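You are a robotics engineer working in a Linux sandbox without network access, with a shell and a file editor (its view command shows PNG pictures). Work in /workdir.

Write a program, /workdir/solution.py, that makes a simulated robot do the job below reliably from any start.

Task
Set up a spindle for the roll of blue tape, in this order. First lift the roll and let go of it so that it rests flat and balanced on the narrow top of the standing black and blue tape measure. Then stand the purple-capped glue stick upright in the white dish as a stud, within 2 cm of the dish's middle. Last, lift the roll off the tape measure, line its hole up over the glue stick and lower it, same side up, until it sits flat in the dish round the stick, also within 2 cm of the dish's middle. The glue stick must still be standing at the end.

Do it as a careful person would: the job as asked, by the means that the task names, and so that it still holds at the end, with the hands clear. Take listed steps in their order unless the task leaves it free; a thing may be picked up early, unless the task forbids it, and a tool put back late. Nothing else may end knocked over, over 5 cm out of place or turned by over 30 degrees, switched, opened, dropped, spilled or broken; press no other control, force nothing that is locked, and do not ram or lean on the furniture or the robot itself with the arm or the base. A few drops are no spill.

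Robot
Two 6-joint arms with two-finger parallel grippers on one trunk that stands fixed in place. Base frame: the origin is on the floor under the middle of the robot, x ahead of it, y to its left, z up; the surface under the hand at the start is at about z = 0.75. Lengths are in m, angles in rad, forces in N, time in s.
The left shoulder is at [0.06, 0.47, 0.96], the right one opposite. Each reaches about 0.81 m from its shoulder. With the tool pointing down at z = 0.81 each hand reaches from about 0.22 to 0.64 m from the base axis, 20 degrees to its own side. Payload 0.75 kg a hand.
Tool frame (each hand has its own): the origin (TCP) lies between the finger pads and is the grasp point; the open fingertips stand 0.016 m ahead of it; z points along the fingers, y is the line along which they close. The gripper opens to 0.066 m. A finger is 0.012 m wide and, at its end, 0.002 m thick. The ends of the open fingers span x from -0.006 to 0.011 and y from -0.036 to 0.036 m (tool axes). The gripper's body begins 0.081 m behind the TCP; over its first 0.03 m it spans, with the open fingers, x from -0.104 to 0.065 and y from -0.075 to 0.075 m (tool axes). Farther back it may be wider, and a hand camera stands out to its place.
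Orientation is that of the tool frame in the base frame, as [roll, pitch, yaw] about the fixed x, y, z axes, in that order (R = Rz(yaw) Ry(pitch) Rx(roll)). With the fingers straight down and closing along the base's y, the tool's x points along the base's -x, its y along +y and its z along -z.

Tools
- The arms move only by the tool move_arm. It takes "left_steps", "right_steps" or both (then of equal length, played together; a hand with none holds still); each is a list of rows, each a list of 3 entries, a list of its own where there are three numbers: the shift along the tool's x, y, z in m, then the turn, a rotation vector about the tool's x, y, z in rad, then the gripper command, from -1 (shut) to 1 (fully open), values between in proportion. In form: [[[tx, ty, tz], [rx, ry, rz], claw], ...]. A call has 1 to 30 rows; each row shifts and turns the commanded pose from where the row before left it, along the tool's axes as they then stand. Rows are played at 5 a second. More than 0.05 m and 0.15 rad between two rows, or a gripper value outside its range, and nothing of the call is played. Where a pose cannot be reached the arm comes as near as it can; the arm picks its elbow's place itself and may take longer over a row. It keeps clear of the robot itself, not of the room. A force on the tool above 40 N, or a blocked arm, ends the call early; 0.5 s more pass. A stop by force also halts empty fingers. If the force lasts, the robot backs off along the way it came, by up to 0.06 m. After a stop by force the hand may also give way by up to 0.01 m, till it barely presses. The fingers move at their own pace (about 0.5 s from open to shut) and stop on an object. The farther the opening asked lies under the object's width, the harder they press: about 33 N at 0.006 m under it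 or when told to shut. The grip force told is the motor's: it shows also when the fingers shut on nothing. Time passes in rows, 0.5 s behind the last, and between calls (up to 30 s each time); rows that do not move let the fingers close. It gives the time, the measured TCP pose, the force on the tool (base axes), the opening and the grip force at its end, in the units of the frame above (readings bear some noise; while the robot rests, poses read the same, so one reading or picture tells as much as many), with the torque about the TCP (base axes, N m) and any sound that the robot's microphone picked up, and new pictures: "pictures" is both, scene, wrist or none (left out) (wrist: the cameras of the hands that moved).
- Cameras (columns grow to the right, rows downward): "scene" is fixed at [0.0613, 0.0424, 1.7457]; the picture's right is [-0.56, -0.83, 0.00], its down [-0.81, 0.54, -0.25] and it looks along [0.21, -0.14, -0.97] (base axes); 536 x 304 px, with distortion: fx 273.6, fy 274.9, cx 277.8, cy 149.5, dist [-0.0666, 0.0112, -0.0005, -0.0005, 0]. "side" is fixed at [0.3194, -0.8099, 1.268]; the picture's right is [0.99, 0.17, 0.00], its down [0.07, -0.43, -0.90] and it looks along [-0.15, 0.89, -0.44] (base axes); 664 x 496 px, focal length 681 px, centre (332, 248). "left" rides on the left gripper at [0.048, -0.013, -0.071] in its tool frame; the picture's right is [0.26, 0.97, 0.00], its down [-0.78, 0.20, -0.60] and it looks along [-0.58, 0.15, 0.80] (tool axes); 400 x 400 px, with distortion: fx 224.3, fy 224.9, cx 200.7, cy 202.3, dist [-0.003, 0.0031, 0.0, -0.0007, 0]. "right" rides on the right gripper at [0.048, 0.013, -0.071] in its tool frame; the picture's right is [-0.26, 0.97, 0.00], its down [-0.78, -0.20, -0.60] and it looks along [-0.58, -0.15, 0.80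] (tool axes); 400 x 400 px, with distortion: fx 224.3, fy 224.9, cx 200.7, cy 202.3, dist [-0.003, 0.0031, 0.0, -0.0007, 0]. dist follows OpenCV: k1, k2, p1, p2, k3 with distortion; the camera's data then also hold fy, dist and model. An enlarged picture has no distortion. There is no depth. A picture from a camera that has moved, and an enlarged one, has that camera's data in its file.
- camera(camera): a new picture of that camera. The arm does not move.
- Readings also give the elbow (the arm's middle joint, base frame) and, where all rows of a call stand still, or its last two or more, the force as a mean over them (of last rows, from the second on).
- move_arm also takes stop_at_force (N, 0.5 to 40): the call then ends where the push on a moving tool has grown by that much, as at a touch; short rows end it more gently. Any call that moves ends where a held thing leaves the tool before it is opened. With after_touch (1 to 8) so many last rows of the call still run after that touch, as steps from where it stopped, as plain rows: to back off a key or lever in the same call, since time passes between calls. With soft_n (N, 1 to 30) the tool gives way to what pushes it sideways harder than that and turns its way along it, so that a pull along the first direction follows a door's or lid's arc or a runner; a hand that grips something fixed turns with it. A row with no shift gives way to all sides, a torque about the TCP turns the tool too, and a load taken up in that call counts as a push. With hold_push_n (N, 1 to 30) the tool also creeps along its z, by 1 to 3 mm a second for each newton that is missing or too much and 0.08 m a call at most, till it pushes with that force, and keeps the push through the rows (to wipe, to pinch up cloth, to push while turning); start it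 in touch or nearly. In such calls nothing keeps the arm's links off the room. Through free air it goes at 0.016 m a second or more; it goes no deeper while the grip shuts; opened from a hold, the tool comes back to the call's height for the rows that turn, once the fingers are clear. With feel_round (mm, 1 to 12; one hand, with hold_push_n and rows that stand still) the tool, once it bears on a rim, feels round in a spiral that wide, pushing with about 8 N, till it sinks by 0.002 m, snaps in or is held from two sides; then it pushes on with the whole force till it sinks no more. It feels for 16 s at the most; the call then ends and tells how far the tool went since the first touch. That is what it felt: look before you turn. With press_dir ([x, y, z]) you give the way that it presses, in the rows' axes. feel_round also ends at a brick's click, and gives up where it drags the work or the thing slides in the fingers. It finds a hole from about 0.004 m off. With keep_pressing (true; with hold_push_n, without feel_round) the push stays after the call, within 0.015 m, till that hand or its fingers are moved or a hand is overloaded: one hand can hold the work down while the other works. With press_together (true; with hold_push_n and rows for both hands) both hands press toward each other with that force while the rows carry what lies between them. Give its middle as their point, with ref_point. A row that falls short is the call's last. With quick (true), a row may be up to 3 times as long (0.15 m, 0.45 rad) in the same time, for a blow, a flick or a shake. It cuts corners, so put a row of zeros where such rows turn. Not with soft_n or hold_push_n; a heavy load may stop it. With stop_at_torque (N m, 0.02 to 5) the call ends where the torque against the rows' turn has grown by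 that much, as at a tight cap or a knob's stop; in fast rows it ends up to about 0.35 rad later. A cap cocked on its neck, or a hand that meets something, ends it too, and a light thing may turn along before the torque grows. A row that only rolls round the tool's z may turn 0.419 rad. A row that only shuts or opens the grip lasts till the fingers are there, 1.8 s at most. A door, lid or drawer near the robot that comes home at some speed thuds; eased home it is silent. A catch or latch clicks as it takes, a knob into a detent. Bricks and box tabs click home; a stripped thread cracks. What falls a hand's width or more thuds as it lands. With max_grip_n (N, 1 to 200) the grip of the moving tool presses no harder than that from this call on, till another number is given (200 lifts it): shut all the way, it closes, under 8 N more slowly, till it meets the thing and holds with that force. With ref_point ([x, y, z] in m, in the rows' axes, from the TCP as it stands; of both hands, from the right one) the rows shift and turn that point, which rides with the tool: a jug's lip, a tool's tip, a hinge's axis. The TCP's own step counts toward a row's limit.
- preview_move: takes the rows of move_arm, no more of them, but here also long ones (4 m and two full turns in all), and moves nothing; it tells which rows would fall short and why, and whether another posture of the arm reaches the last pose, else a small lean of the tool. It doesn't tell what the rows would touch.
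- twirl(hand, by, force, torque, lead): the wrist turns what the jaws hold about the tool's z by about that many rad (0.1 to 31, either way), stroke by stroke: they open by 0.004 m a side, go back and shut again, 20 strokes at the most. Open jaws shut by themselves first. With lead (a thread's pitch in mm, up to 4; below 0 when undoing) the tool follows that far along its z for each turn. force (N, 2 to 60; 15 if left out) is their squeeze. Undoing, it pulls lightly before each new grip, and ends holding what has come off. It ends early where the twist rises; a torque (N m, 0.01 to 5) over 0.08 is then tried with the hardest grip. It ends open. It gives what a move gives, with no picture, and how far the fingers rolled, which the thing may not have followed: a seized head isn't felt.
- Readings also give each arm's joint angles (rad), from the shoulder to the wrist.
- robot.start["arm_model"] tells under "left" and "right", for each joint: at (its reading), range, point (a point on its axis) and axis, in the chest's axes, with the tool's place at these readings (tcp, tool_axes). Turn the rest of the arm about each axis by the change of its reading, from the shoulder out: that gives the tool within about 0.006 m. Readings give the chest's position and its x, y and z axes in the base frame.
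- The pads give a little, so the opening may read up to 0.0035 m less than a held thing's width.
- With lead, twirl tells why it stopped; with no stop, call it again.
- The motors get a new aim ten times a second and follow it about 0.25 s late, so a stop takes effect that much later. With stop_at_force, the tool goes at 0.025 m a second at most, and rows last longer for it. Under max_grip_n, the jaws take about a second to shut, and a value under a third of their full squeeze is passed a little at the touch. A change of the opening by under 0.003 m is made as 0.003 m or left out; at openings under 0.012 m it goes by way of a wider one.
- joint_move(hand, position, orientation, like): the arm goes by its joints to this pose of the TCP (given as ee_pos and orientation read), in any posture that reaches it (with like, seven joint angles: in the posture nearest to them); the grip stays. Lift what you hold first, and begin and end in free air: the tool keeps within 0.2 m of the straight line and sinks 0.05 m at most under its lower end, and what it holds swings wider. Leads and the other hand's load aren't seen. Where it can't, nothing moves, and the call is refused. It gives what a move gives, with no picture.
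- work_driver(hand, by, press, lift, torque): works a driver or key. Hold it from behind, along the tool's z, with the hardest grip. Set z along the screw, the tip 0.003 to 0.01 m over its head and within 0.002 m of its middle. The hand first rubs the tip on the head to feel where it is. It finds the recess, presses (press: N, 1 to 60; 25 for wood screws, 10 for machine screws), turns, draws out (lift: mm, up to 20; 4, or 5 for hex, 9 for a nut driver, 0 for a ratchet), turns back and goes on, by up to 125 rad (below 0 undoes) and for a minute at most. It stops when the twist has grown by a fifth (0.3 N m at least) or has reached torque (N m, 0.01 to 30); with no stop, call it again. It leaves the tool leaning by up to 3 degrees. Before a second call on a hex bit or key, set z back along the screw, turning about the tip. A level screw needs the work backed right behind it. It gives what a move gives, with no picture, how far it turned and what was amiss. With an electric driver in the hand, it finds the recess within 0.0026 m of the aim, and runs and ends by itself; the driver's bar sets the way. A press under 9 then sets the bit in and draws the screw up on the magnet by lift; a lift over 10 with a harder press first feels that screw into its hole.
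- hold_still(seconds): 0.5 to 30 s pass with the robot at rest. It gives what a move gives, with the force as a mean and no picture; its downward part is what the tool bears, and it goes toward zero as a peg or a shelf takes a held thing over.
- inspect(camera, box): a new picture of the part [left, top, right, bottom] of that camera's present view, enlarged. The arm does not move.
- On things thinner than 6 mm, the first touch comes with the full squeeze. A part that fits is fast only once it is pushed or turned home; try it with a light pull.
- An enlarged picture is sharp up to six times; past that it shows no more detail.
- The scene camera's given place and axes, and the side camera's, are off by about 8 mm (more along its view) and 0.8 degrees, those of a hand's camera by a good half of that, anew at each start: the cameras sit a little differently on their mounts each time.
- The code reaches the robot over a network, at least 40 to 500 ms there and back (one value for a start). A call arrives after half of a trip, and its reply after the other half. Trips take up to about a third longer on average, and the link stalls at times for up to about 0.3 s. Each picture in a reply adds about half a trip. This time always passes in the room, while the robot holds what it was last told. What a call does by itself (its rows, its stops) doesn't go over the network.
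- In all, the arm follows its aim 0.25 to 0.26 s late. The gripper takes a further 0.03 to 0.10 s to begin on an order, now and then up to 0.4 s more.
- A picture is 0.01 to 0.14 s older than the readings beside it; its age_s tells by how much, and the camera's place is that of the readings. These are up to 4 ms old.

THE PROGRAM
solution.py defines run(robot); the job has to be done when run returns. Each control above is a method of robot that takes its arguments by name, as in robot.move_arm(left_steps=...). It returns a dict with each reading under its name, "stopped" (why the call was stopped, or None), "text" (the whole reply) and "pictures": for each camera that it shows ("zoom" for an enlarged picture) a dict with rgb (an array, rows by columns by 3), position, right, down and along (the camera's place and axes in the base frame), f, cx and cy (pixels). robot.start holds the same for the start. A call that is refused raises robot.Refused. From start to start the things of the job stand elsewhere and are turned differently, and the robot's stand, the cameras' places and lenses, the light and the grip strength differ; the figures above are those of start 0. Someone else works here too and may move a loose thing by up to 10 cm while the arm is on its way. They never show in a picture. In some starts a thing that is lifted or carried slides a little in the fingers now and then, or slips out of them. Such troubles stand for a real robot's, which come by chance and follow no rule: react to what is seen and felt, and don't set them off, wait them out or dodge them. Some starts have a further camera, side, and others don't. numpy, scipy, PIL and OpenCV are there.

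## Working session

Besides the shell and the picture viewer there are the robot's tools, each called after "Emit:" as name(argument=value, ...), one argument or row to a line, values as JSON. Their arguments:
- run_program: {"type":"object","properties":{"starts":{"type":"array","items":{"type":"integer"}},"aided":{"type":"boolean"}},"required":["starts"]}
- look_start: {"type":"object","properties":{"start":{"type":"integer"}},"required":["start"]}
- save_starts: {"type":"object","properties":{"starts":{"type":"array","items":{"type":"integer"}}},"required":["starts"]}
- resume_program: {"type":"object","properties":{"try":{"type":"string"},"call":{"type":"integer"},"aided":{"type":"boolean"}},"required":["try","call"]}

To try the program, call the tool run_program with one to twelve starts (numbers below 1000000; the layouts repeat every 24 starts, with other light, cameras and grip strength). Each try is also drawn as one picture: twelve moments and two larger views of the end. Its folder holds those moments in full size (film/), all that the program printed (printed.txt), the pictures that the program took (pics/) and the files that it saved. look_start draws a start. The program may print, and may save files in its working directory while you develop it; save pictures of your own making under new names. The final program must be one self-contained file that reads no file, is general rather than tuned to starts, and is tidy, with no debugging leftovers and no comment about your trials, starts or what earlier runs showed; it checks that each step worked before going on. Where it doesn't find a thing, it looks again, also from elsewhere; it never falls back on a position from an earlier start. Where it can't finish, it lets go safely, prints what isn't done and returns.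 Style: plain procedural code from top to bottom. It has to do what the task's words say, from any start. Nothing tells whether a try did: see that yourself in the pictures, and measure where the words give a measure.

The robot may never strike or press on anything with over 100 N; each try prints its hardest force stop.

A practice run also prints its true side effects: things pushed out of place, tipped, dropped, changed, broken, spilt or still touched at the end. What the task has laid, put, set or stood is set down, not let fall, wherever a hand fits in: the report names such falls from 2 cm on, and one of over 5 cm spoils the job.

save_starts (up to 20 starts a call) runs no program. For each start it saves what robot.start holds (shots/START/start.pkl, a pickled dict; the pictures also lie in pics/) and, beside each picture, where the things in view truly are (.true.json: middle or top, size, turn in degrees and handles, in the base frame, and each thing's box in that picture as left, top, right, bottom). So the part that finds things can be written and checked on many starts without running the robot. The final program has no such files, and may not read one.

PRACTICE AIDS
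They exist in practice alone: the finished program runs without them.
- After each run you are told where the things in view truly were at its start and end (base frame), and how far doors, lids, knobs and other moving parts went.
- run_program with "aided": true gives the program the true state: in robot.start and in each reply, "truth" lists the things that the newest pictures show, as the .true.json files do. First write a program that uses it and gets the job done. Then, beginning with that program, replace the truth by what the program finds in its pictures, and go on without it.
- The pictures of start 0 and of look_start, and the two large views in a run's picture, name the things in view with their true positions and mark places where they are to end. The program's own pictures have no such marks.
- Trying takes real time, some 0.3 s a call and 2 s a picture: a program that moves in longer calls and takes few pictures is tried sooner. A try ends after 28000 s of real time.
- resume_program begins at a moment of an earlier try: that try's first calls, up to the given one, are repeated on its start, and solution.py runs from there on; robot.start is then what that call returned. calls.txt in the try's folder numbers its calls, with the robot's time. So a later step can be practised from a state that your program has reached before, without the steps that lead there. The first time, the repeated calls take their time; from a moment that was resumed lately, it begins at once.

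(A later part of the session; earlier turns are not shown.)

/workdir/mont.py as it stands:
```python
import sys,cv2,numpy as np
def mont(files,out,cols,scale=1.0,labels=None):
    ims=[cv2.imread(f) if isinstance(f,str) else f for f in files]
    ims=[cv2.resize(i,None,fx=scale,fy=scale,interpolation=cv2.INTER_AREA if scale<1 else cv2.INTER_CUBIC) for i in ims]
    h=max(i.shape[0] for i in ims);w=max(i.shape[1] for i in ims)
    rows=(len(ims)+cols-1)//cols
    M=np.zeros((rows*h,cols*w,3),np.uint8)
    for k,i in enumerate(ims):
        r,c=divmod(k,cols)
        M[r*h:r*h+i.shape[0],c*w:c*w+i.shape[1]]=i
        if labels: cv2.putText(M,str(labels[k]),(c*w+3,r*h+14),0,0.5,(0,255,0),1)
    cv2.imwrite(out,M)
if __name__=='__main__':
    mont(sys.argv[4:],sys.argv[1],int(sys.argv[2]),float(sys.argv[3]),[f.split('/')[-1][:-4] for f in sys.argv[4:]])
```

Emit:
run_program(
  starts=[136,137,138,139,140,141,142,143,144,145,146,147],
)

```text
start 136: the program ran to its end; ended at 428 s after 345 calls; force stops 0; side effects: none; picture: runs/052_start136/film.png
truly, at the start (base frame, m): insulating tape middle [0.351, 0.13, 0.759], turned 96.0 degrees; tape measure middle [0.45, 0.144, 0.783], turned 173.0 degrees; glue stick middle [0.462, -0.123, 0.798], turned -177.0 degrees; trinket dish middle [0.458, -0.039, 0.762], turned -3.0 degrees; scale hook middle [0.531, -0.033, 0.757], turned to -0.1 degrees (shut -100.0, open 100.0); spool of fishing line middle [0.427, -0.41, 0.76], turned -90.0 degrees; scale ring middle [0.557, -0.034, 0.764], turned to 15.1 degrees (shut -100.0, open 100.0); battery lid catch middle [0.586, -0.049, 0.778], turned to -0.0 degrees (shut 0.0, open 30.0); load stem middle [0.568, -0.034, 0.764], slid to -0.0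 (shut -0.001, open 0.006); battery lid middle [0.6, -0.035, 0.778], turned to -0.0 degrees (shut 0.0, open 120.0); scale unit button middle [0.648, -0.053, 0.78], slid to -0.0 (shut 0.0, open 0.002); scale zero button middle [0.648, -0.035, 0.78], slid to -0.0 (shut 0.0, open 0.002); scale power button middle [0.648, -0.018, 0.78], slid to -0.0 (shut 0.0, open 0.002); fish scale middle [0.655, -0.035, 0.764], turned -91.0 degrees; treble hook middle [0.6, 0.196, 0.757], turned 170.0 degrees; treble hook middle [0.608, 0.146, 0.757], turned 175.0 degrees
truly, at the end (base frame, m): insulating tape middle [0.462, -0.034, 0.767], turned 55.0 degrees; tape measure middle [0.45, 0.144, 0.783], turned 173.0 degrees; glue stick middle [0.463, -0.032, 0.806], turned -169.0 degrees; trinket dish middle [0.459, -0.038, 0.762], turned -3.0 degrees; spool of fishing line middle [0.427, -0.41, 0.76], turned -90.0 degrees; laptop charger middle [0.275, 0.79, 0.8], turned -90.0 degrees; charging cord middle [0.61, 0.515, 0.755]
truly, parts that move: scale hook turns from -100 (shut) to 100 (open) degrees: -0.1 at the start, -0.1 to -0.1 on the way, -0.1 at the end; scale ring turns from -100 (shut) to 100 (open) degrees: 15.1 at the start, 15.1 to 15.1 on the way, 15.1 at the end; battery lid catch turns from 0 (shut) to 30 (open) degrees: -0 at the start, -0 to -0 on the way, -0 at the end; load stem slides from -1 (shut) to 6 (open) mm: -0 at the start, -0 to -0 on the way, -0 at the end; battery lid turns from 0 (shut) to 120 (open) degrees: -0 at the start, -0 to -0 on the way, -0 at the end; scale unit button slides from 0 (shut) to 2 (open) mm: -0 at the start, -0 to -0 on the way, -0 at the end; scale zero button slides from 0 (shut) to 2 (open) mm: -0 at the start, -0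 to -0 on the way, -0 at the end; scale power button slides from 0 (shut) to 2 (open) mm: -0 at the start, -0 to -0 on the way, -0 at the end
The spindle is set up.

start 137: the program ran to its end; ended at 453 s after 462 calls; force stops 0; side effects: none; picture: runs/052_start137/film.png
truly, at the start (base frame, m): insulating tape middle [0.392, 0.302, 0.759], turned -89.0 degrees; tape measure middle [0.251, 0.345, 0.783], turned 146.0 degrees; glue stick middle [0.317, -0.047, 0.798], turned -19.0 degrees; trinket dish middle [0.373, 0.09, 0.762], turned 75.0 degrees; scale hook middle [0.531, 0.017, 0.757], turned to -0.1 degrees (shut -100.0, open 100.0); spool of fishing line middle [0.365, -0.26, 0.76], turned -90.0 degrees; battery lid middle [0.6, 0.015, 0.778], turned to -0.0 degrees (shut 0.0, open 120.0); scale zero button middle [0.648, 0.015, 0.78], slid to -0.0 (shut 0.0, open 0.002); scale unit button middle [0.648, -0.003, 0.78], slid to -0.0 (shut 0.0, open 0.002); scale power button middle [0.649, 0.032, 0.78], slid to -0.0 (shut 0.0, open 0.002); treble hook middle [0.6, 0.246, 0.757], turned 170.0 degrees; lamp shade middle [0.764, 0.499, 0.999], turned to -0.0 degrees (shut -35.0, open 50.0); fish scale middle [0.655, 0.015, 0.764], turned -91.0 degrees; charging cord middle [0.61, 0.565, 0.755]; shad lure middle [0.634, 0.231, 0.757], turned -99.0 degrees
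truly, at the end (base frame, m): insulating tape middle [0.375, 0.091, 0.767], turned -98.0 degrees; tape measure middle [0.252, 0.345, 0.783], turned 145.0 degrees; glue stick middle [0.376, 0.09, 0.806], turned -1.0 degrees; trinket dish middle [0.373, 0.09, 0.762], turned 75.0 degrees; spool of fishing line middle [0.365, -0.26, 0.76], turned -90.0 degrees; laptop charger middle [0.275, 0.84, 0.8], turned -90.0 degrees; charging cord middle [0.61, 0.565, 0.755]
truly, parts that move: scale hook turns from -100 (shut) to 100 (open) degrees: -0.1 at the start, -0.1 to -0.1 on the way, -0.1 at the end; battery lid turns from 0 (shut) to 120 (open) degrees: -0 at the start, -0 to -0 on the way, -0 at the end; scale zero button slides from 0 (shut) to 2 (open) mm: -0 at the start, -0 to -0 on the way, -0 at the end; scale unit button slides from 0 (shut) to 2 (open) mm: -0 at the start, -0 to -0 on the way, -0 at the end; scale power button slides from 0 (shut) to 2 (open) mm: -0 at the start, -0 to -0 on the way, -0 at the end; lamp shade turns from -35 (shut) to 50 (open) degrees: -0 at the start, -0 to -0 on the way, -0 at the end; link pack lid turns from 0 (shut) to 170 (open) degrees: -0 at the start, -0 to -0 on the way, -0 at the end; load stem slides from -1 (shut) to 6 (open) mm: -0 at the start, -0 to -0 on the way, -0 at the end
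Setback: the roll is not where it was.
Setback: the roll is not in the fingers.
The spindle is set up.

start 138: the program ran to its end; ended at 436 s after 455 calls; force stops 0; side effects: none; picture: runs/052_start138/film.png
truly, at the start (base frame, m): insulating tape middle [0.48, 0.064, 0.759], turned -102.0 degrees; tape measure middle [0.457, 0.22, 0.783], turned -115.0 degrees; glue stick middle [0.45, -0.307, 0.798], turned 69.0 degrees; trinket dish middle [0.391, -0.13, 0.762], turned 88.0 degrees; spool of fishing line middle [0.501, -0.46, 0.76], turned -90.0 degrees; scale hook middle [0.581, -0.083, 0.757], turned to -0.1 degrees (shut -100.0, open 100.0); scale ring middle [0.607, -0.084, 0.764], turned to 15.1 degrees (shut -100.0, open 100.0); battery lid middle [0.65, -0.084, 0.778], turned to -0.0 degrees (shut 0.0, open 120.0); fish scale middle [0.705, -0.085, 0.764], turned -91.0 degrees; shad lure middle [0.684, 0.131, 0.757], turned -99.0 degrees; mouse pad middle [0.759, -0.244, 0.751], turned -90.0 degrees; computer mouse middle [0.778, -0.223, 0.771], turned -80.0 degrees
truly, at the end (base frame, m): insulating tape middle [0.39, -0.132, 0.767], turned -134.0 degrees; tape measure middle [0.456, 0.22, 0.783], turned -115.0 degrees; glue stick middle [0.39, -0.132, 0.806], turned 93.0 degrees; trinket dish middle [0.391, -0.13, 0.762], turned 88.0 degrees; spool of fishing line middle [0.501, -0.46, 0.76], turned -90.0 degrees
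truly, parts that move: scale hook turns from -100 (shut) to 100 (open) degrees: -0.1 at the start, -0.1 to -0.1 on the way, -0.1 at the end; scale ring turns from -100 (shut) to 100 (open) degrees: 15.1 at the start, 15.1 to 15.1 on the way, 15.1 at the end; battery lid turns from 0 (shut) to 120 (open) degrees: -0 at the start, -0 to -0 on the way, -0 at the end; link pack lid turns from 0 (shut) to 170 (open) degrees: -0 at the start, -0 to -0 on the way, -0 at the end; scale power button slides from 0 (shut) to 2 (open) mm: -0 at the start, -0 to -0 on the way, -0 at the end; scale zero button slides from 0 (shut) to 2 (open) mm: -0 at the start, -0 to -0 on the way, -0 at the end; scale unit button slides from 0 (shut) to 2 (open) mm: -0 at the start, -0 to -0 on the way, -0 at the end; load stem slides from -1 (shut) to 6 (open) mm: -0 at the start, -0 to -0 on the way, -0 at the end
The spindle is set up.

start 139: the program ran to its end; ended at 394 s after 452 calls; force stops 0; side effects: none; picture: runs/052_start139/film.png
truly, at the start (base frame, m): insulating tape middle [0.408, -0.034, 0.759], turned -6.0 degrees; tape measure middle [0.301, 0.317, 0.783], turned -72.0 degrees; glue stick middle [0.28, -0.206, 0.798], turned 88.0 degrees; trinket dish middle [0.416, -0.227, 0.762], turned -35.0 degrees; spool of fishing line middle [0.365, -0.417, 0.76], turned -90.0 degrees; scale hook middle [0.531, 0.017, 0.757], turned to -0.1 degrees (shut -100.0, open 100.0); battery lid middle [0.6, 0.016, 0.778], turned to -0.0 degrees (shut 0.0, open 120.0); treble hook middle [0.6, 0.246, 0.757], turned 170.0 degrees; scale power button middle [0.649, 0.033, 0.78], slid to -0.0 (shut 0.0, open 0.002); scale zero button middle [0.648, 0.015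, 0.78], slid to -0.0 (shut 0.0, open 0.002); scale unit button middle [0.648, -0.002, 0.78], slid to -0.0 (shut 0.0, open 0.002); shad lure middle [0.634, 0.231, 0.757], turned -99.0 degrees; fish scale middle [0.655, 0.015, 0.764], turned -91.0 degrees; pliers middle [0.743, -0.502, 0.758], turned -82.0 degrees; small link pack middle [0.667, 0.166, 0.754], turned -77.0 degrees; mouse pad middle [0.709, -0.144, 0.751], turned -90.0 degrees
truly, at the end (base frame, m): insulating tape middle [0.416, -0.228, 0.767], turned -56.0 degrees; tape measure middle [0.3, 0.317, 0.783], turned -72.0 degrees; glue stick middle [0.416, -0.227, 0.806], turned 67.0 degrees; trinket dish middle [0.416, -0.227, 0.762], turned -35.0 degrees; spool of fishing line middle [0.365, -0.417, 0.76], turned -90.0 degrees; laptop charger middle [0.275, 0.84, 0.8], turned -90.0 degrees; charging cord middle [0.61, 0.565, 0.755]
truly, parts that move: scale hook turns from -100 (shut) to 100 (open) degrees: -0.1 at the start, -0.1 to -0.1 on the way, -0.1 at the end; battery lid turns from 0 (shut) to 120 (open) degrees: -0 at the start, -0 to -0 on the way, -0 at the end; scale power button slides from 0 (shut) to 2 (open) mm: -0 at the start, -0 to -0 on the way, -0 at the end; scale zero button slides from 0 (shut) to 2 (open) mm: -0 at the start, -0 to -0 on the way, -0 at the end; scale unit button slides from 0 (shut) to 2 (open) mm: -0 at the start, -0 to -0 on the way, -0 at the end; link pack lid turns from 0 (shut) to 170 (open) degrees: -0 at the start, -0 to -0 on the way, -0 at the end; link pack catch turns from 0 (shut) to 30 (open) degrees: -0 at the start, -0 to -0 on the way, -0 at the end; scroll wheel turns from 0 (shut) to 360 (open) degrees: 0 at the start, 0 to 0 on the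 way, 0 at the end
The spindle is set up.

start 140: the program ran to its end; ended at 284 s after 323 calls; force stops 0; side effects: none; picture: runs/052_start140/film.png
truly, at the start (base frame, m): insulating tape middle [0.337, 0.263, 0.759], turned 156.0 degrees; tape measure middle [0.441, 0.218, 0.783], turned 166.0 degrees; glue stick middle [0.307, -0.167, 0.798], turned -116.0 degrees; trinket dish middle [0.328, 0.094, 0.762], turned -62.0 degrees; scale hook middle [0.531, 0.017, 0.757], turned to -0.1 degrees (shut -100.0, open 100.0); treble hook middle [0.6, 0.246, 0.757], turned 170.0 degrees; lamp shade middle [0.764, 0.499, 0.999], turned to -0.0 degrees (shut -35.0, open 50.0); charging cord middle [0.61, 0.565, 0.755]; battery lid middle [0.6, 0.015, 0.778], turned to -0.0 degrees (shut 0.0, open 120.0); shad lure middle [0.634, 0.231, 0.757], turned -99.0 degrees; treble hook middle [0.608, 0.196, 0.757], turned 175.0 degrees; earphone lead middle [0.692, 0.426, 0.751]; earbud middle [0.685, 0.537, 0.756], turned 125.0 degrees; left earbud cord middle [0.706, 0.479, 0.753]; scale unit button middle [0.648, -0.003, 0.78], slid to -0.0 (shut 0.0, open 0.002); scale zero button middle [0.648, 0.015, 0.78], slid to -0.0 (shut 0.0, open 0.002)
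truly, at the end (base frame, m): insulating tape middle [0.33, 0.097, 0.767], turned 139.0 degrees; tape measure middle [0.441, 0.218, 0.783], turned 166.0 degrees; glue stick middle [0.331, 0.099, 0.806], turned -105.0 degrees; trinket dish middle [0.329, 0.095, 0.762], turned -62.0 degrees; spool of fishing line middle [0.394, -0.36, 0.76], turned -90.0 degrees; charging cord middle [0.61, 0.565, 0.755]
truly, parts that move: scale hook turns from -100 (shut) to 100 (open) degrees: -0.1 at the start, -0.1 to -0.1 on the way, -0.1 at the end; lamp shade turns from -35 (shut) to 50 (open) degrees: -0 at the start, -0 to -0 on the way, -0 at the end; battery lid turns from 0 (shut) to 120 (open) degrees: -0 at the start, -0 to -0 on the way, -0 at the end; scale unit button slides from 0 (shut) to 2 (open) mm: -0 at the start, -0 to -0 on the way, -0 at the end; scale zero button slides from 0 (shut) to 2 (open) mm: -0 at the start, -0 to -0 on the way, -0 at the end; link pack lid turns from 0 (shut) to 170 (open) degrees: -0 at the start, -0 to -0 on the way, -0 at the end; scale power button slides from 0 (shut) to 2 (open) mm: -0 at the start, -0 to -0 on the way, -0 at the end; link pack catch turns from 0 (shut) to 30 (open) degrees: -0 at the start, -0 to -0 on the way, -0 at the end
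The spindle is set up.

start 141: the program ran to its end; ended at 454 s after 453 calls; force stops 0; side effects: none; picture: runs/052_start141/film.png
truly, at the start (base frame, m): insulating tape middle [0.492, -0.021, 0.759], turned 18.0 degrees; tape measure middle [0.36, 0.113, 0.783], turned 176.0 degrees; glue stick middle [0.483, -0.317, 0.798], turned 92.0 degrees; trinket dish middle [0.371, -0.149, 0.762], turned -175.0 degrees; spool of fishing line middle [0.415, -0.47, 0.76], turned -90.0 degrees; scale hook middle [0.581, -0.033, 0.757], turned to -0.1 degrees (shut -100.0, open 100.0); scale ring middle [0.607, -0.034, 0.764], turned to 15.1 degrees (shut -100.0, open 100.0); load stem middle [0.618, -0.034, 0.764], slid to -0.0 (shut -0.001, open 0.006); battery lid middle [0.65, -0.034, 0.778], turned to -0.0 degrees (shut 0.0, open 120.0); scale power button middle [0.699, -0.017, 0.78], slid to -0.0 (shut 0.0, open 0.002); shad lure middle [0.684, 0.181, 0.757], turned -99.0 degrees; scale zero button middle [0.698, -0.035, 0.78], slid to -0.0 (shut 0.0, open 0.002); scale unit button middle [0.698, -0.052, 0.78], slid to -0.0 (shut 0.0, open 0.002); fish scale middle [0.705, -0.035, 0.764], turned -91.0 degrees; small link pack middle [0.717, 0.116, 0.754], turned -77.0 degrees
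truly, at the end (base frame, m): insulating tape middle [0.371, -0.149, 0.767], turned 2.0 degrees; tape measure middle [0.36, 0.114, 0.783], turned 176.0 degrees; glue stick middle [0.371, -0.149, 0.806], turned 117.0 degrees; trinket dish middle [0.371, -0.149, 0.762], turned -175.0 degrees; spool of fishing line middle [0.415, -0.47, 0.76], turned -90.0 degrees
truly, parts that move: scale hook turns from -100 (shut) to 100 (open) degrees: -0.1 at the start, -0.1 to -0.1 on the way, -0.1 at the end; scale ring turns from -100 (shut) to 100 (open) degrees: 15.1 at the start, 15.1 to 15.1 on the way, 15.1 at the end; load stem slides from -1 (shut) to 6 (open) mm: -0 at the start, -0 to -0 on the way, -0 at the end; battery lid turns from 0 (shut) to 120 (open) degrees: -0 at the start, -0 to -0 on the way, -0 at the end; scale power button slides from 0 (shut) to 2 (open) mm: -0 at the start, -0 to -0 on the way, -0 at the end; scale zero button slides from 0 (shut) to 2 (open) mm: -0 at the start, -0 to -0 on the way, -0 at the end; scale unit button slides from 0 (shut) to 2 (open) mm: -0 at the start, -0 to -0 on the way, -0 at the end; link pack lid turns from 0 (shut) to 170 (open) degrees: -0 at the start, -0 to -0 on the way, -0 at the end
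The spindle is set up.

start 142: the program ran to its end; ended at 303 s after 337 calls; force stops 0; side effects: none; picture: runs/052_start142/film.png
truly, at the start (base frame, m): insulating tape middle [0.308, -0.036, 0.759], turned 88.0 degrees; tape measure middle [0.297, 0.061, 0.783], turned 6.0 degrees; glue stick middle [0.391, -0.448, 0.798], turned 24.0 degrees; trinket dish middle [0.284, -0.357, 0.762], turned -111.0 degrees; scale hook middle [0.481, -0.033, 0.757], turned to -0.1 degrees (shut -100.0, open 100.0); battery lid catch middle [0.536, -0.049, 0.778], turned to -0.0 degrees (shut 0.0, open 30.0); battery lid middle [0.55, -0.034, 0.778], turned to -0.0 degrees (shut 0.0, open 120.0); spool of fishing line middle [0.315, -0.561, 0.76], turned -90.0 degrees; scale power button middle [0.599, -0.017, 0.78], slid to -0.0 (shut 0.0, open 0.002); scale zero button middle [0.598, -0.035, 0.78], slid to -0.0 (shut 0.0, open 0.002); scale unit button middle [0.598, -0.052, 0.78], slid to -0.0 (shut 0.0, open 0.002); treble hook middle [0.558, 0.146, 0.757], turned 175.0 degrees; fish scale middle [0.605, -0.035, 0.764], turned -91.0 degrees; treble hook middle [0.55, 0.196, 0.757], turned 170.0 degrees; shad lure middle [0.584, 0.181, 0.757], turned -99.0 degrees; small link pack middle [0.617, 0.116, 0.754], turned -77.0 degrees
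truly, at the end (base frame, m): insulating tape middle [0.281, -0.356, 0.767], turned 120.0 degrees; tape measure middle [0.297, 0.061, 0.783], turned 6.0 degrees; glue stick middle [0.282, -0.357, 0.806], turned 50.0 degrees; trinket dish middle [0.284, -0.357, 0.762], turned -111.0 degrees; spool of fishing line middle [0.315, -0.561, 0.76], turned -90.0 degrees; laptop charger middle [0.225, 0.79, 0.8], turned -90.0 degrees; charging cord middle [0.56, 0.515, 0.755]; large firm cushion middle [0.646, 0.694, 0.8], turned -90.0 degrees; lamp cord middle [0.621, 0.646, 0.784]; earbud middle [0.635, 0.487, 0.756], turned 125.0 degrees
truly, parts that move: scale hook turns from -100 (shut) to 100 (open) degrees: -0.1 at the start, -0.1 to -0.1 on the way, -0.1 at the end; battery lid catch turns from 0 (shut) to 30 (open) degrees: -0 at the start, -0 to -0 on the way, -0 at the end; battery lid turns from 0 (shut) to 120 (open) degrees: -0 at the start, -0 to -0 on the way, -0 at the end; scale power button slides from 0 (shut) to 2 (open) mm: -0 at the start, -0 to -0 on the way, -0 at the end; scale zero button slides from 0 (shut) to 2 (open) mm: -0 at the start, -0 to -0 on the way, -0 at the end; scale unit button slides from 0 (shut) to 2 (open) mm: -0 at the start, -0 to -0 on the way, -0 at the end; scale ring turns from -100 (shut) to 100 (open) degrees: 15.1 at the start, 15.1 to 15.1 on the way, 15.1 at the end; load stem slides from -1 (shut) to 6 (open) mm: -0 at the start, -0 to -0 on the way, -0 at the end
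The spindle is set up.

start 143: the program ran to its end; ended at 332 s after 320 calls; force stops 0; side effects: none; picture: runs/052_start143/film.png
truly, at the start (base frame, m): insulating tape middle [0.342, 0.193, 0.759], turned -148.0 degrees; tape measure middle [0.246, 0.283, 0.783], turned 4.0 degrees; glue stick middle [0.304, -0.28, 0.798], turned 171.0 degrees; trinket dish middle [0.31, -0.072, 0.762], turned -116.0 degrees; scale hook middle [0.531, -0.033, 0.757], turned to -0.1 degrees (shut -100.0, open 100.0); battery lid middle [0.6, -0.035, 0.778], turned to -0.0 degrees (shut 0.0, open 120.0); spool of fishing line middle [0.365, -0.379, 0.76], turned -90.0 degrees; scale unit button middle [0.648, -0.053, 0.78], slid to -0.0 (shut 0.0, open 0.002); scale zero button middle [0.648, -0.035, 0.78], slid to -0.0 (shut 0.0, open 0.002); scale power button middle [0.648, -0.018, 0.78], slid to -0.0 (shut 0.0, open 0.002); fish scale middle [0.655, -0.035, 0.764], turned -91.0 degrees; shad lure middle [0.634, 0.181, 0.757], turned -99.0 degrees; small link pack middle [0.667, 0.115, 0.754], turned -77.0 degrees
truly, at the end (base frame, m): insulating tape middle [0.308, -0.07, 0.767], turned -168.0 degrees; tape measure middle [0.246, 0.283, 0.783], turned 4.0 degrees; glue stick middle [0.309, -0.072, 0.806], turned -174.0 degrees; trinket dish middle [0.31, -0.072, 0.762], turned -116.0 degrees; spool of fishing line middle [0.365, -0.379, 0.76], turned -90.0 degrees; laptop charger middle [0.275, 0.79, 0.8], turned -90.0 degrees; charging cord middle [0.61, 0.515, 0.755]
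truly, parts that move: scale hook turns from -100 (shut) to 100 (open) degrees: -0.1 at the start, -0.1 to -0.1 on the way, -0.1 at the end; battery lid turns from 0 (shut) to 120 (open) degrees: -0 at the start, -0 to -0 on the way, -0 at the end; scale unit button slides from 0 (shut) to 2 (open) mm: -0 at the start, -0 to -0 on the way, -0 at the end; scale zero button slides from 0 (shut) to 2 (open) mm: -0 at the start, -0 to -0 on the way, -0 at the end; scale power button slides from 0 (shut) to 2 (open) mm: -0 at the start, -0 to -0 on the way, -0 at the end; link pack lid turns from 0 (shut) to 170 (open) degrees: -0 at the start, -0 to -0 on the way, -0 at the end; battery lid catch turns from 0 (shut) to 30 (open) degrees: -0 at the start, -0 to -0 on the way, -0 at the end; load stem slides from -1 (shut) to 6 (open) mm: -0 at the start, -0 to -0 on the way, -0 at the end
The spindle is set up.

start 144: the program ran to its end; ended at 514 s after 518 calls; force stops 0; side effects: none; picture: runs/052_start144/film.png
truly, at the start (base frame, m): insulating tape middle [0.335, 0.004, 0.759], turned -46.0 degrees; tape measure middle [0.316, 0.229, 0.783], turned -155.0 degrees; glue stick middle [0.28, -0.277, 0.798], turned 60.0 degrees; trinket dish middle [0.346, -0.149, 0.762], turned -112.0 degrees; spool of fishing line middle [0.365, -0.361, 0.76], turned -90.0 degrees; shad lure middle [0.634, 0.131, 0.757], turned -99.0 degrees; battery lid middle [0.6, -0.085, 0.778], turned to -0.0 degrees (shut 0.0, open 120.0); scale unit button middle [0.648, -0.103, 0.78], slid to -0.0 (shut 0.0, open 0.002); small link pack middle [0.667, 0.065, 0.754], turned -77.0 degrees; scale zero button middle [0.648, -0.085, 0.78], slid to -0.0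 (shut 0.0, open 0.002); fish scale middle [0.655, -0.085, 0.764], turned -91.0 degrees; link pack lid middle [0.703, 0.071, 0.76], turned to -0.0 degrees (shut 0.0, open 170.0)
truly, at the end (base frame, m): insulating tape middle [0.344, -0.147, 0.767], turned -60.0 degrees; tape measure middle [0.316, 0.23, 0.783], turned -155.0 degrees; glue stick middle [0.345, -0.147, 0.806], turned 68.0 degrees; trinket dish middle [0.346, -0.149, 0.762], turned -112.0 degrees; spool of fishing line middle [0.365, -0.361, 0.76], turned -90.0 degrees; laptop charger middle [0.275, 0.74, 0.8], turned -90.0 degrees; charging cord middle [0.61, 0.465, 0.755]; large firm cushion middle [0.696, 0.644, 0.8], turned -90.0 degrees
truly, parts that move: battery lid turns from 0 (shut) to 120 (open) degrees: -0 at the start, -0 to -0 on the way, -0 at the end; scale unit button slides from 0 (shut) to 2 (open) mm: -0 at the start, -0 to -0 on the way, -0 at the end; scale zero button slides from 0 (shut) to 2 (open) mm: -0 at the start, -0 to -0 on the way, -0 at the end; link pack lid turns from 0 (shut) to 170 (open) degrees: -0 at the start, -0 to -0 on the way, -0 at the end; scale hook turns from -100 (shut) to 100 (open) degrees: -0.1 at the start, -0.1 to -0.1 on the way, -0.1 at the end; load stem slides from -1 (shut) to 6 (open) mm: -0 at the start, -0 to -0 on the way, -0 at the end; battery lid catch turns from 0 (shut) to 30 (open) degrees: -0 at the start, -0 to -0 on the way, -0 at the end; scale power button slides from 0 (shut) to 2 (open) mm: -0 at the start, -0 to -0 on the way, -0 at the end
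Setback: the roll is not where it was.
The spindle is set up.

start 145: the program ran to its end; ended at 616 s after 625 calls; force stops 0; side effects: none; picture: runs/052_start145/film.png
truly, at the start (base frame, m): insulating tape middle [0.325, -0.122, 0.759], turned -164.0 degrees; tape measure middle [0.42, 0.124, 0.783], turned 1.0 degrees; glue stick middle [0.402, -0.278, 0.798], turned -79.0 degrees; trinket dish middle [0.461, -0.161, 0.762], turned -146.0 degrees; scale hook middle [0.531, -0.033, 0.757], turned to -0.1 degrees (shut -100.0, open 100.0); load stem middle [0.568, -0.034, 0.764], slid to -0.0 (shut -0.001, open 0.006); spool of fishing line middle [0.365, -0.478, 0.76], turned -90.0 degrees; battery lid middle [0.6, -0.034, 0.778], turned to -0.0 degrees (shut 0.0, open 120.0); treble hook middle [0.608, 0.146, 0.757], turned 175.0 degrees; treble hook middle [0.6, 0.196, 0.757], turned 170.0 degrees; scale power button middle [0.649, -0.017, 0.78], slid to -0.0 (shut 0.0, open 0.002); scale zero button middle [0.648, -0.035, 0.78], slid to -0.0 (shut 0.0, open 0.002); scale unit button middle [0.648, -0.052, 0.78], slid to -0.0 (shut 0.0, open 0.002); shad lure middle [0.634, 0.181, 0.757], turned -99.0 degrees; fish scale middle [0.655, -0.035, 0.764], turned -91.0 degrees; small link pack middle [0.667, 0.116, 0.754], turned -77.0 degrees
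truly, at the end (base frame, m): insulating tape middle [0.461, -0.162, 0.767], turned 124.0 degrees; tape measure middle [0.42, 0.124, 0.783], turned 1.0 degrees; glue stick middle [0.461, -0.161, 0.806], turned -66.0 degrees; trinket dish middle [0.461, -0.161, 0.762], turned -146.0 degrees; spool of fishing line middle [0.365, -0.478, 0.76], turned -90.0 degrees; laptop charger middle [0.275, 0.79, 0.8], turned -90.0 degrees; charging cord middle [0.61, 0.515, 0.755]
truly, parts that move: scale hook turns from -100 (shut) to 100 (open) degrees: -0.1 at the start, -0.1 to -0.1 on the way, -0.1 at the end; load stem slides from -1 (shut) to 6 (open) mm: -0 at the start, -0 to -0 on the way, -0 at the end; battery lid turns from 0 (shut) to 120 (open) degrees: -0 at the start, -0 to -0 on the way, -0 at the end; scale power button slides from 0 (shut) to 2 (open) mm: -0 at the start, -0 to -0 on the way, -0 at the end; scale zero button slides from 0 (shut) to 2 (open) mm: -0 at the start, -0 to -0 on the way, -0 at the end; scale unit button slides from 0 (shut) to 2 (open) mm: -0 at the start, -0 to -0 on the way, -0 at the end; link pack lid turns from 0 (shut) to 170 (open) degrees: -0 at the start, -0 to -0 on the way, -0 at the end; scale ring turns from -100 (shut) to 100 (open) degrees: 15.1 at the start, 15.1 to 15.1 on the way, 15.1 at the end
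Setback: the roll is not where it was.
The spindle is set up.

start 146: the program ran to its end; ended at 451 s after 446 calls; force stops 0; side effects: none; picture: runs/052_start146/film.png
truly, at the start (base frame, m): insulating tape middle [0.427, 0.001, 0.759], turned 150.0 degrees; tape measure middle [0.41, 0.286, 0.783], turned 142.0 degrees; glue stick middle [0.321, -0.338, 0.798], turned -123.0 degrees; trinket dish middle [0.321, -0.175, 0.762], turned 123.0 degrees; spool of fishing line middle [0.365, -0.466, 0.76], turned -90.0 degrees; scale hook middle [0.531, 0.017, 0.757], turned to -0.1 degrees (shut -100.0, open 100.0); battery lid catch middle [0.586, 0.001, 0.778], turned to -0.0 degrees (shut 0.0, open 30.0); battery lid middle [0.6, 0.015, 0.778], turned to -0.0 degrees (shut 0.0, open 120.0); scale unit button middle [0.648, -0.003, 0.78], slid to -0.0 (shut 0.0, open 0.002); mouse pad middle [0.709, -0.145, 0.751], turned -91.0 degrees; scale zero button middle [0.648, 0.015, 0.78], slid to -0.0 (shut 0.0, open 0.002)
truly, at the end (base frame, m): insulating tape middle [0.324, -0.174, 0.767], turned 118.0 degrees; tape measure middle [0.41, 0.286, 0.783], turned 142.0 degrees; glue stick middle [0.322, -0.174, 0.806], turned -106.0 degrees; trinket dish middle [0.321, -0.175, 0.762], turned 123.0 degrees; spool of fishing line middle [0.365, -0.466, 0.76], turned -90.0 degrees; laptop charger middle [0.275, 0.84, 0.8], turned -90.0 degrees; charging cord middle [0.61, 0.565, 0.755]
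truly, parts that move: scale hook turns from -100 (shut) to 100 (open) degrees: -0.1 at the start, -0.1 to -0.1 on the way, -0.1 at the end; battery lid catch turns from 0 (shut) to 30 (open) degrees: -0 at the start, -0 to -0 on the way, -0 at the end; battery lid turns from 0 (shut) to 120 (open) degrees: -0 at the start, -0 to -0 on the way, -0 at the end; scale unit button slides from 0 (shut) to 2 (open) mm: -0 at the start, -0 to -0 on the way, -0 at the end; scale zero button slides from 0 (shut) to 2 (open) mm: -0 at the start, -0 to -0 on the way, -0 at the end; scale power button slides from 0 (shut) to 2 (open) mm: -0 at the start, -0 to -0 on the way, -0 at the end; scale ring turns from -100 (shut) to 100 (open) degrees: 15.1 at the start, 15.1 to 15.1 on the way, 15.1 at the end; load stem slides from -1 (shut) to 6 (open) mm: -0 at the start, -0 to -0 on the way, -0 at the end
The spindle is set up.

start 147: the program ran to its end; ended at 386 s after 450 calls; force stops 0; side effects: none; picture: runs/052_start147/film.png
truly, at the start (base frame, m): insulating tape middle [0.363, -0.04, 0.759], turned -160.0 degrees; tape measure middle [0.41, 0.144, 0.783], turned 14.0 degrees; glue stick middle [0.428, -0.423, 0.798], turned -95.0 degrees; trinket dish middle [0.384, -0.168, 0.762], turned 118.0 degrees; spool of fishing line middle [0.365, -0.512, 0.76], turned -90.0 degrees; scale hook middle [0.531, 0.017, 0.757], turned to -0.1 degrees (shut -100.0, open 100.0); battery lid catch middle [0.586, 0.001, 0.778], turned to -0.0 degrees (shut 0.0, open 30.0); battery lid middle [0.6, 0.015, 0.778], turned to -0.0 degrees (shut 0.0, open 120.0); scale zero button middle [0.648, 0.015, 0.78], slid to -0.0 (shut 0.0, open 0.002);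 scale unit button middle [0.648, -0.003, 0.78], slid to -0.0 (shut 0.0, open 0.002); scale power button middle [0.649, 0.032, 0.78], slid to -0.0 (shut 0.0, open 0.002); fish scale middle [0.655, 0.015, 0.764], turned -91.0 degrees; mouse pad middle [0.709, -0.145, 0.751], turned -91.0 degrees; computer mouse middle [0.728, -0.123, 0.771], turned -80.0 degrees
truly, at the end (base frame, m): insulating tape middle [0.384, -0.168, 0.767], turned 168.0 degrees; tape measure middle [0.41, 0.144, 0.783], turned 14.0 degrees; glue stick middle [0.385, -0.167, 0.806], turned -58.0 degrees; trinket dish middle [0.384, -0.168, 0.762], turned 118.0 degrees; spool of fishing line middle [0.365, -0.512, 0.76], turned -90.0 degrees; charging cord middle [0.61, 0.565, 0.755]
truly, parts that move: scale hook turns from -100 (shut) to 100 (open) degrees: -0.1 at the start, -0.1 to -0.1 on the way, -0.1 at the end; battery lid catch turns from 0 (shut) to 30 (open) degrees: -0 at the start, -0 to -0 on the way, -0 at the end; battery lid turns from 0 (shut) to 120 (open) degrees: -0 at the start, -0 to -0 on the way, -0 at the end; scale zero button slides from 0 (shut) to 2 (open) mm: -0 at the start, -0 to -0 on the way, -0 at the end; scale unit button slides from 0 (shut) to 2 (open) mm: -0 at the start, -0 to -0 on the way, -0 at the end; scale power button slides from 0 (shut) to 2 (open) mm: -0 at the start, -0 to -0 on the way, -0 at the end; scale ring turns from -100 (shut) to 100 (open) degrees: 15.1 at the start, 15.1 to 15.1 on the way, 15.1 at the end; load stem slides from -1 (shut) to 6 (open) mm: -0 at the start, -0 to -0 on the way, -0 at the end
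The spindle is set up.
```

```bash
cd /workdir && python3 chk.py 'runs/052*' 0 12; cmp solution.py src/final.v4.py && cmp solution.py runs/052_start147/solution.py && echo same
```

```text
7 (1224, 1932, 3)
same
```

View /workdir/v/a.png

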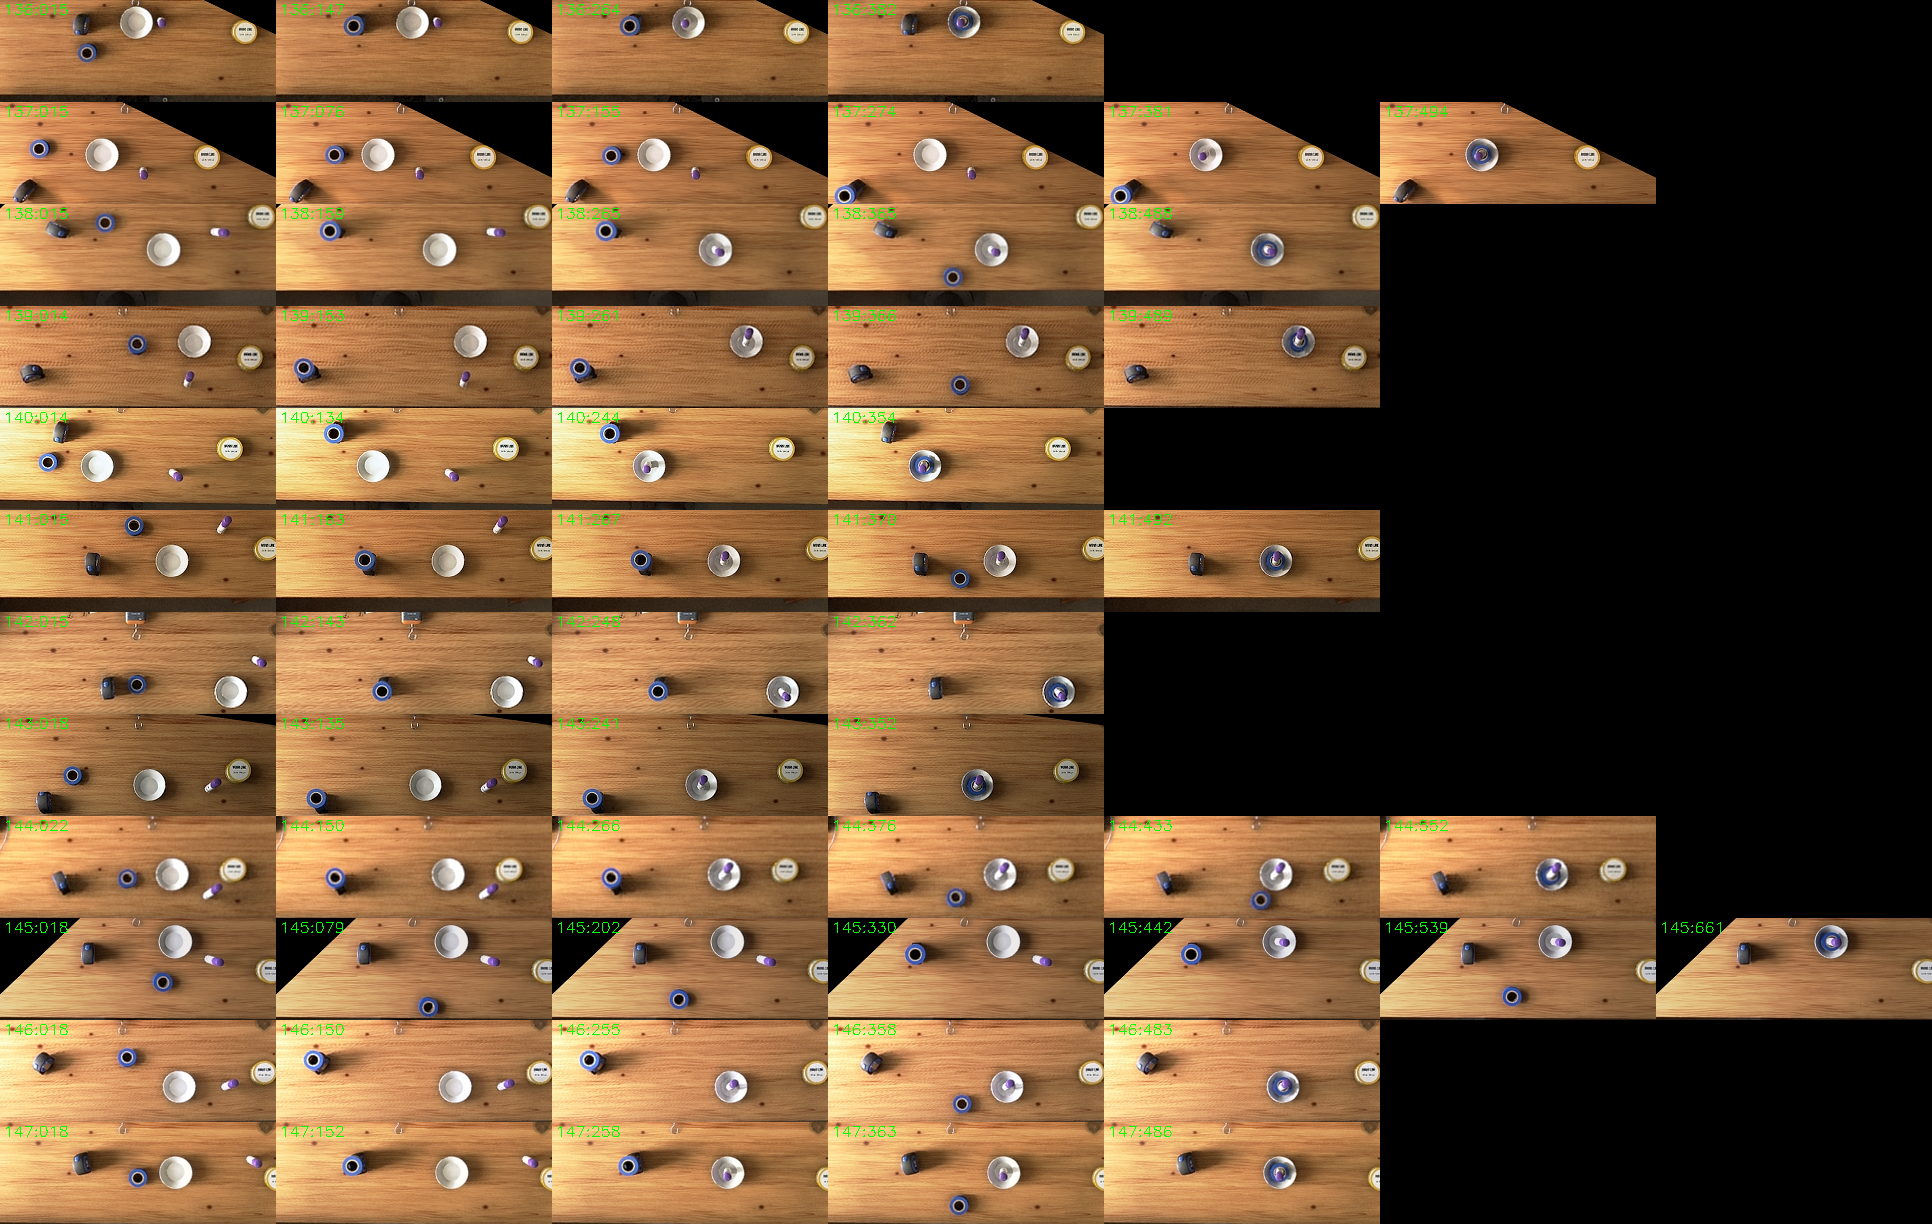

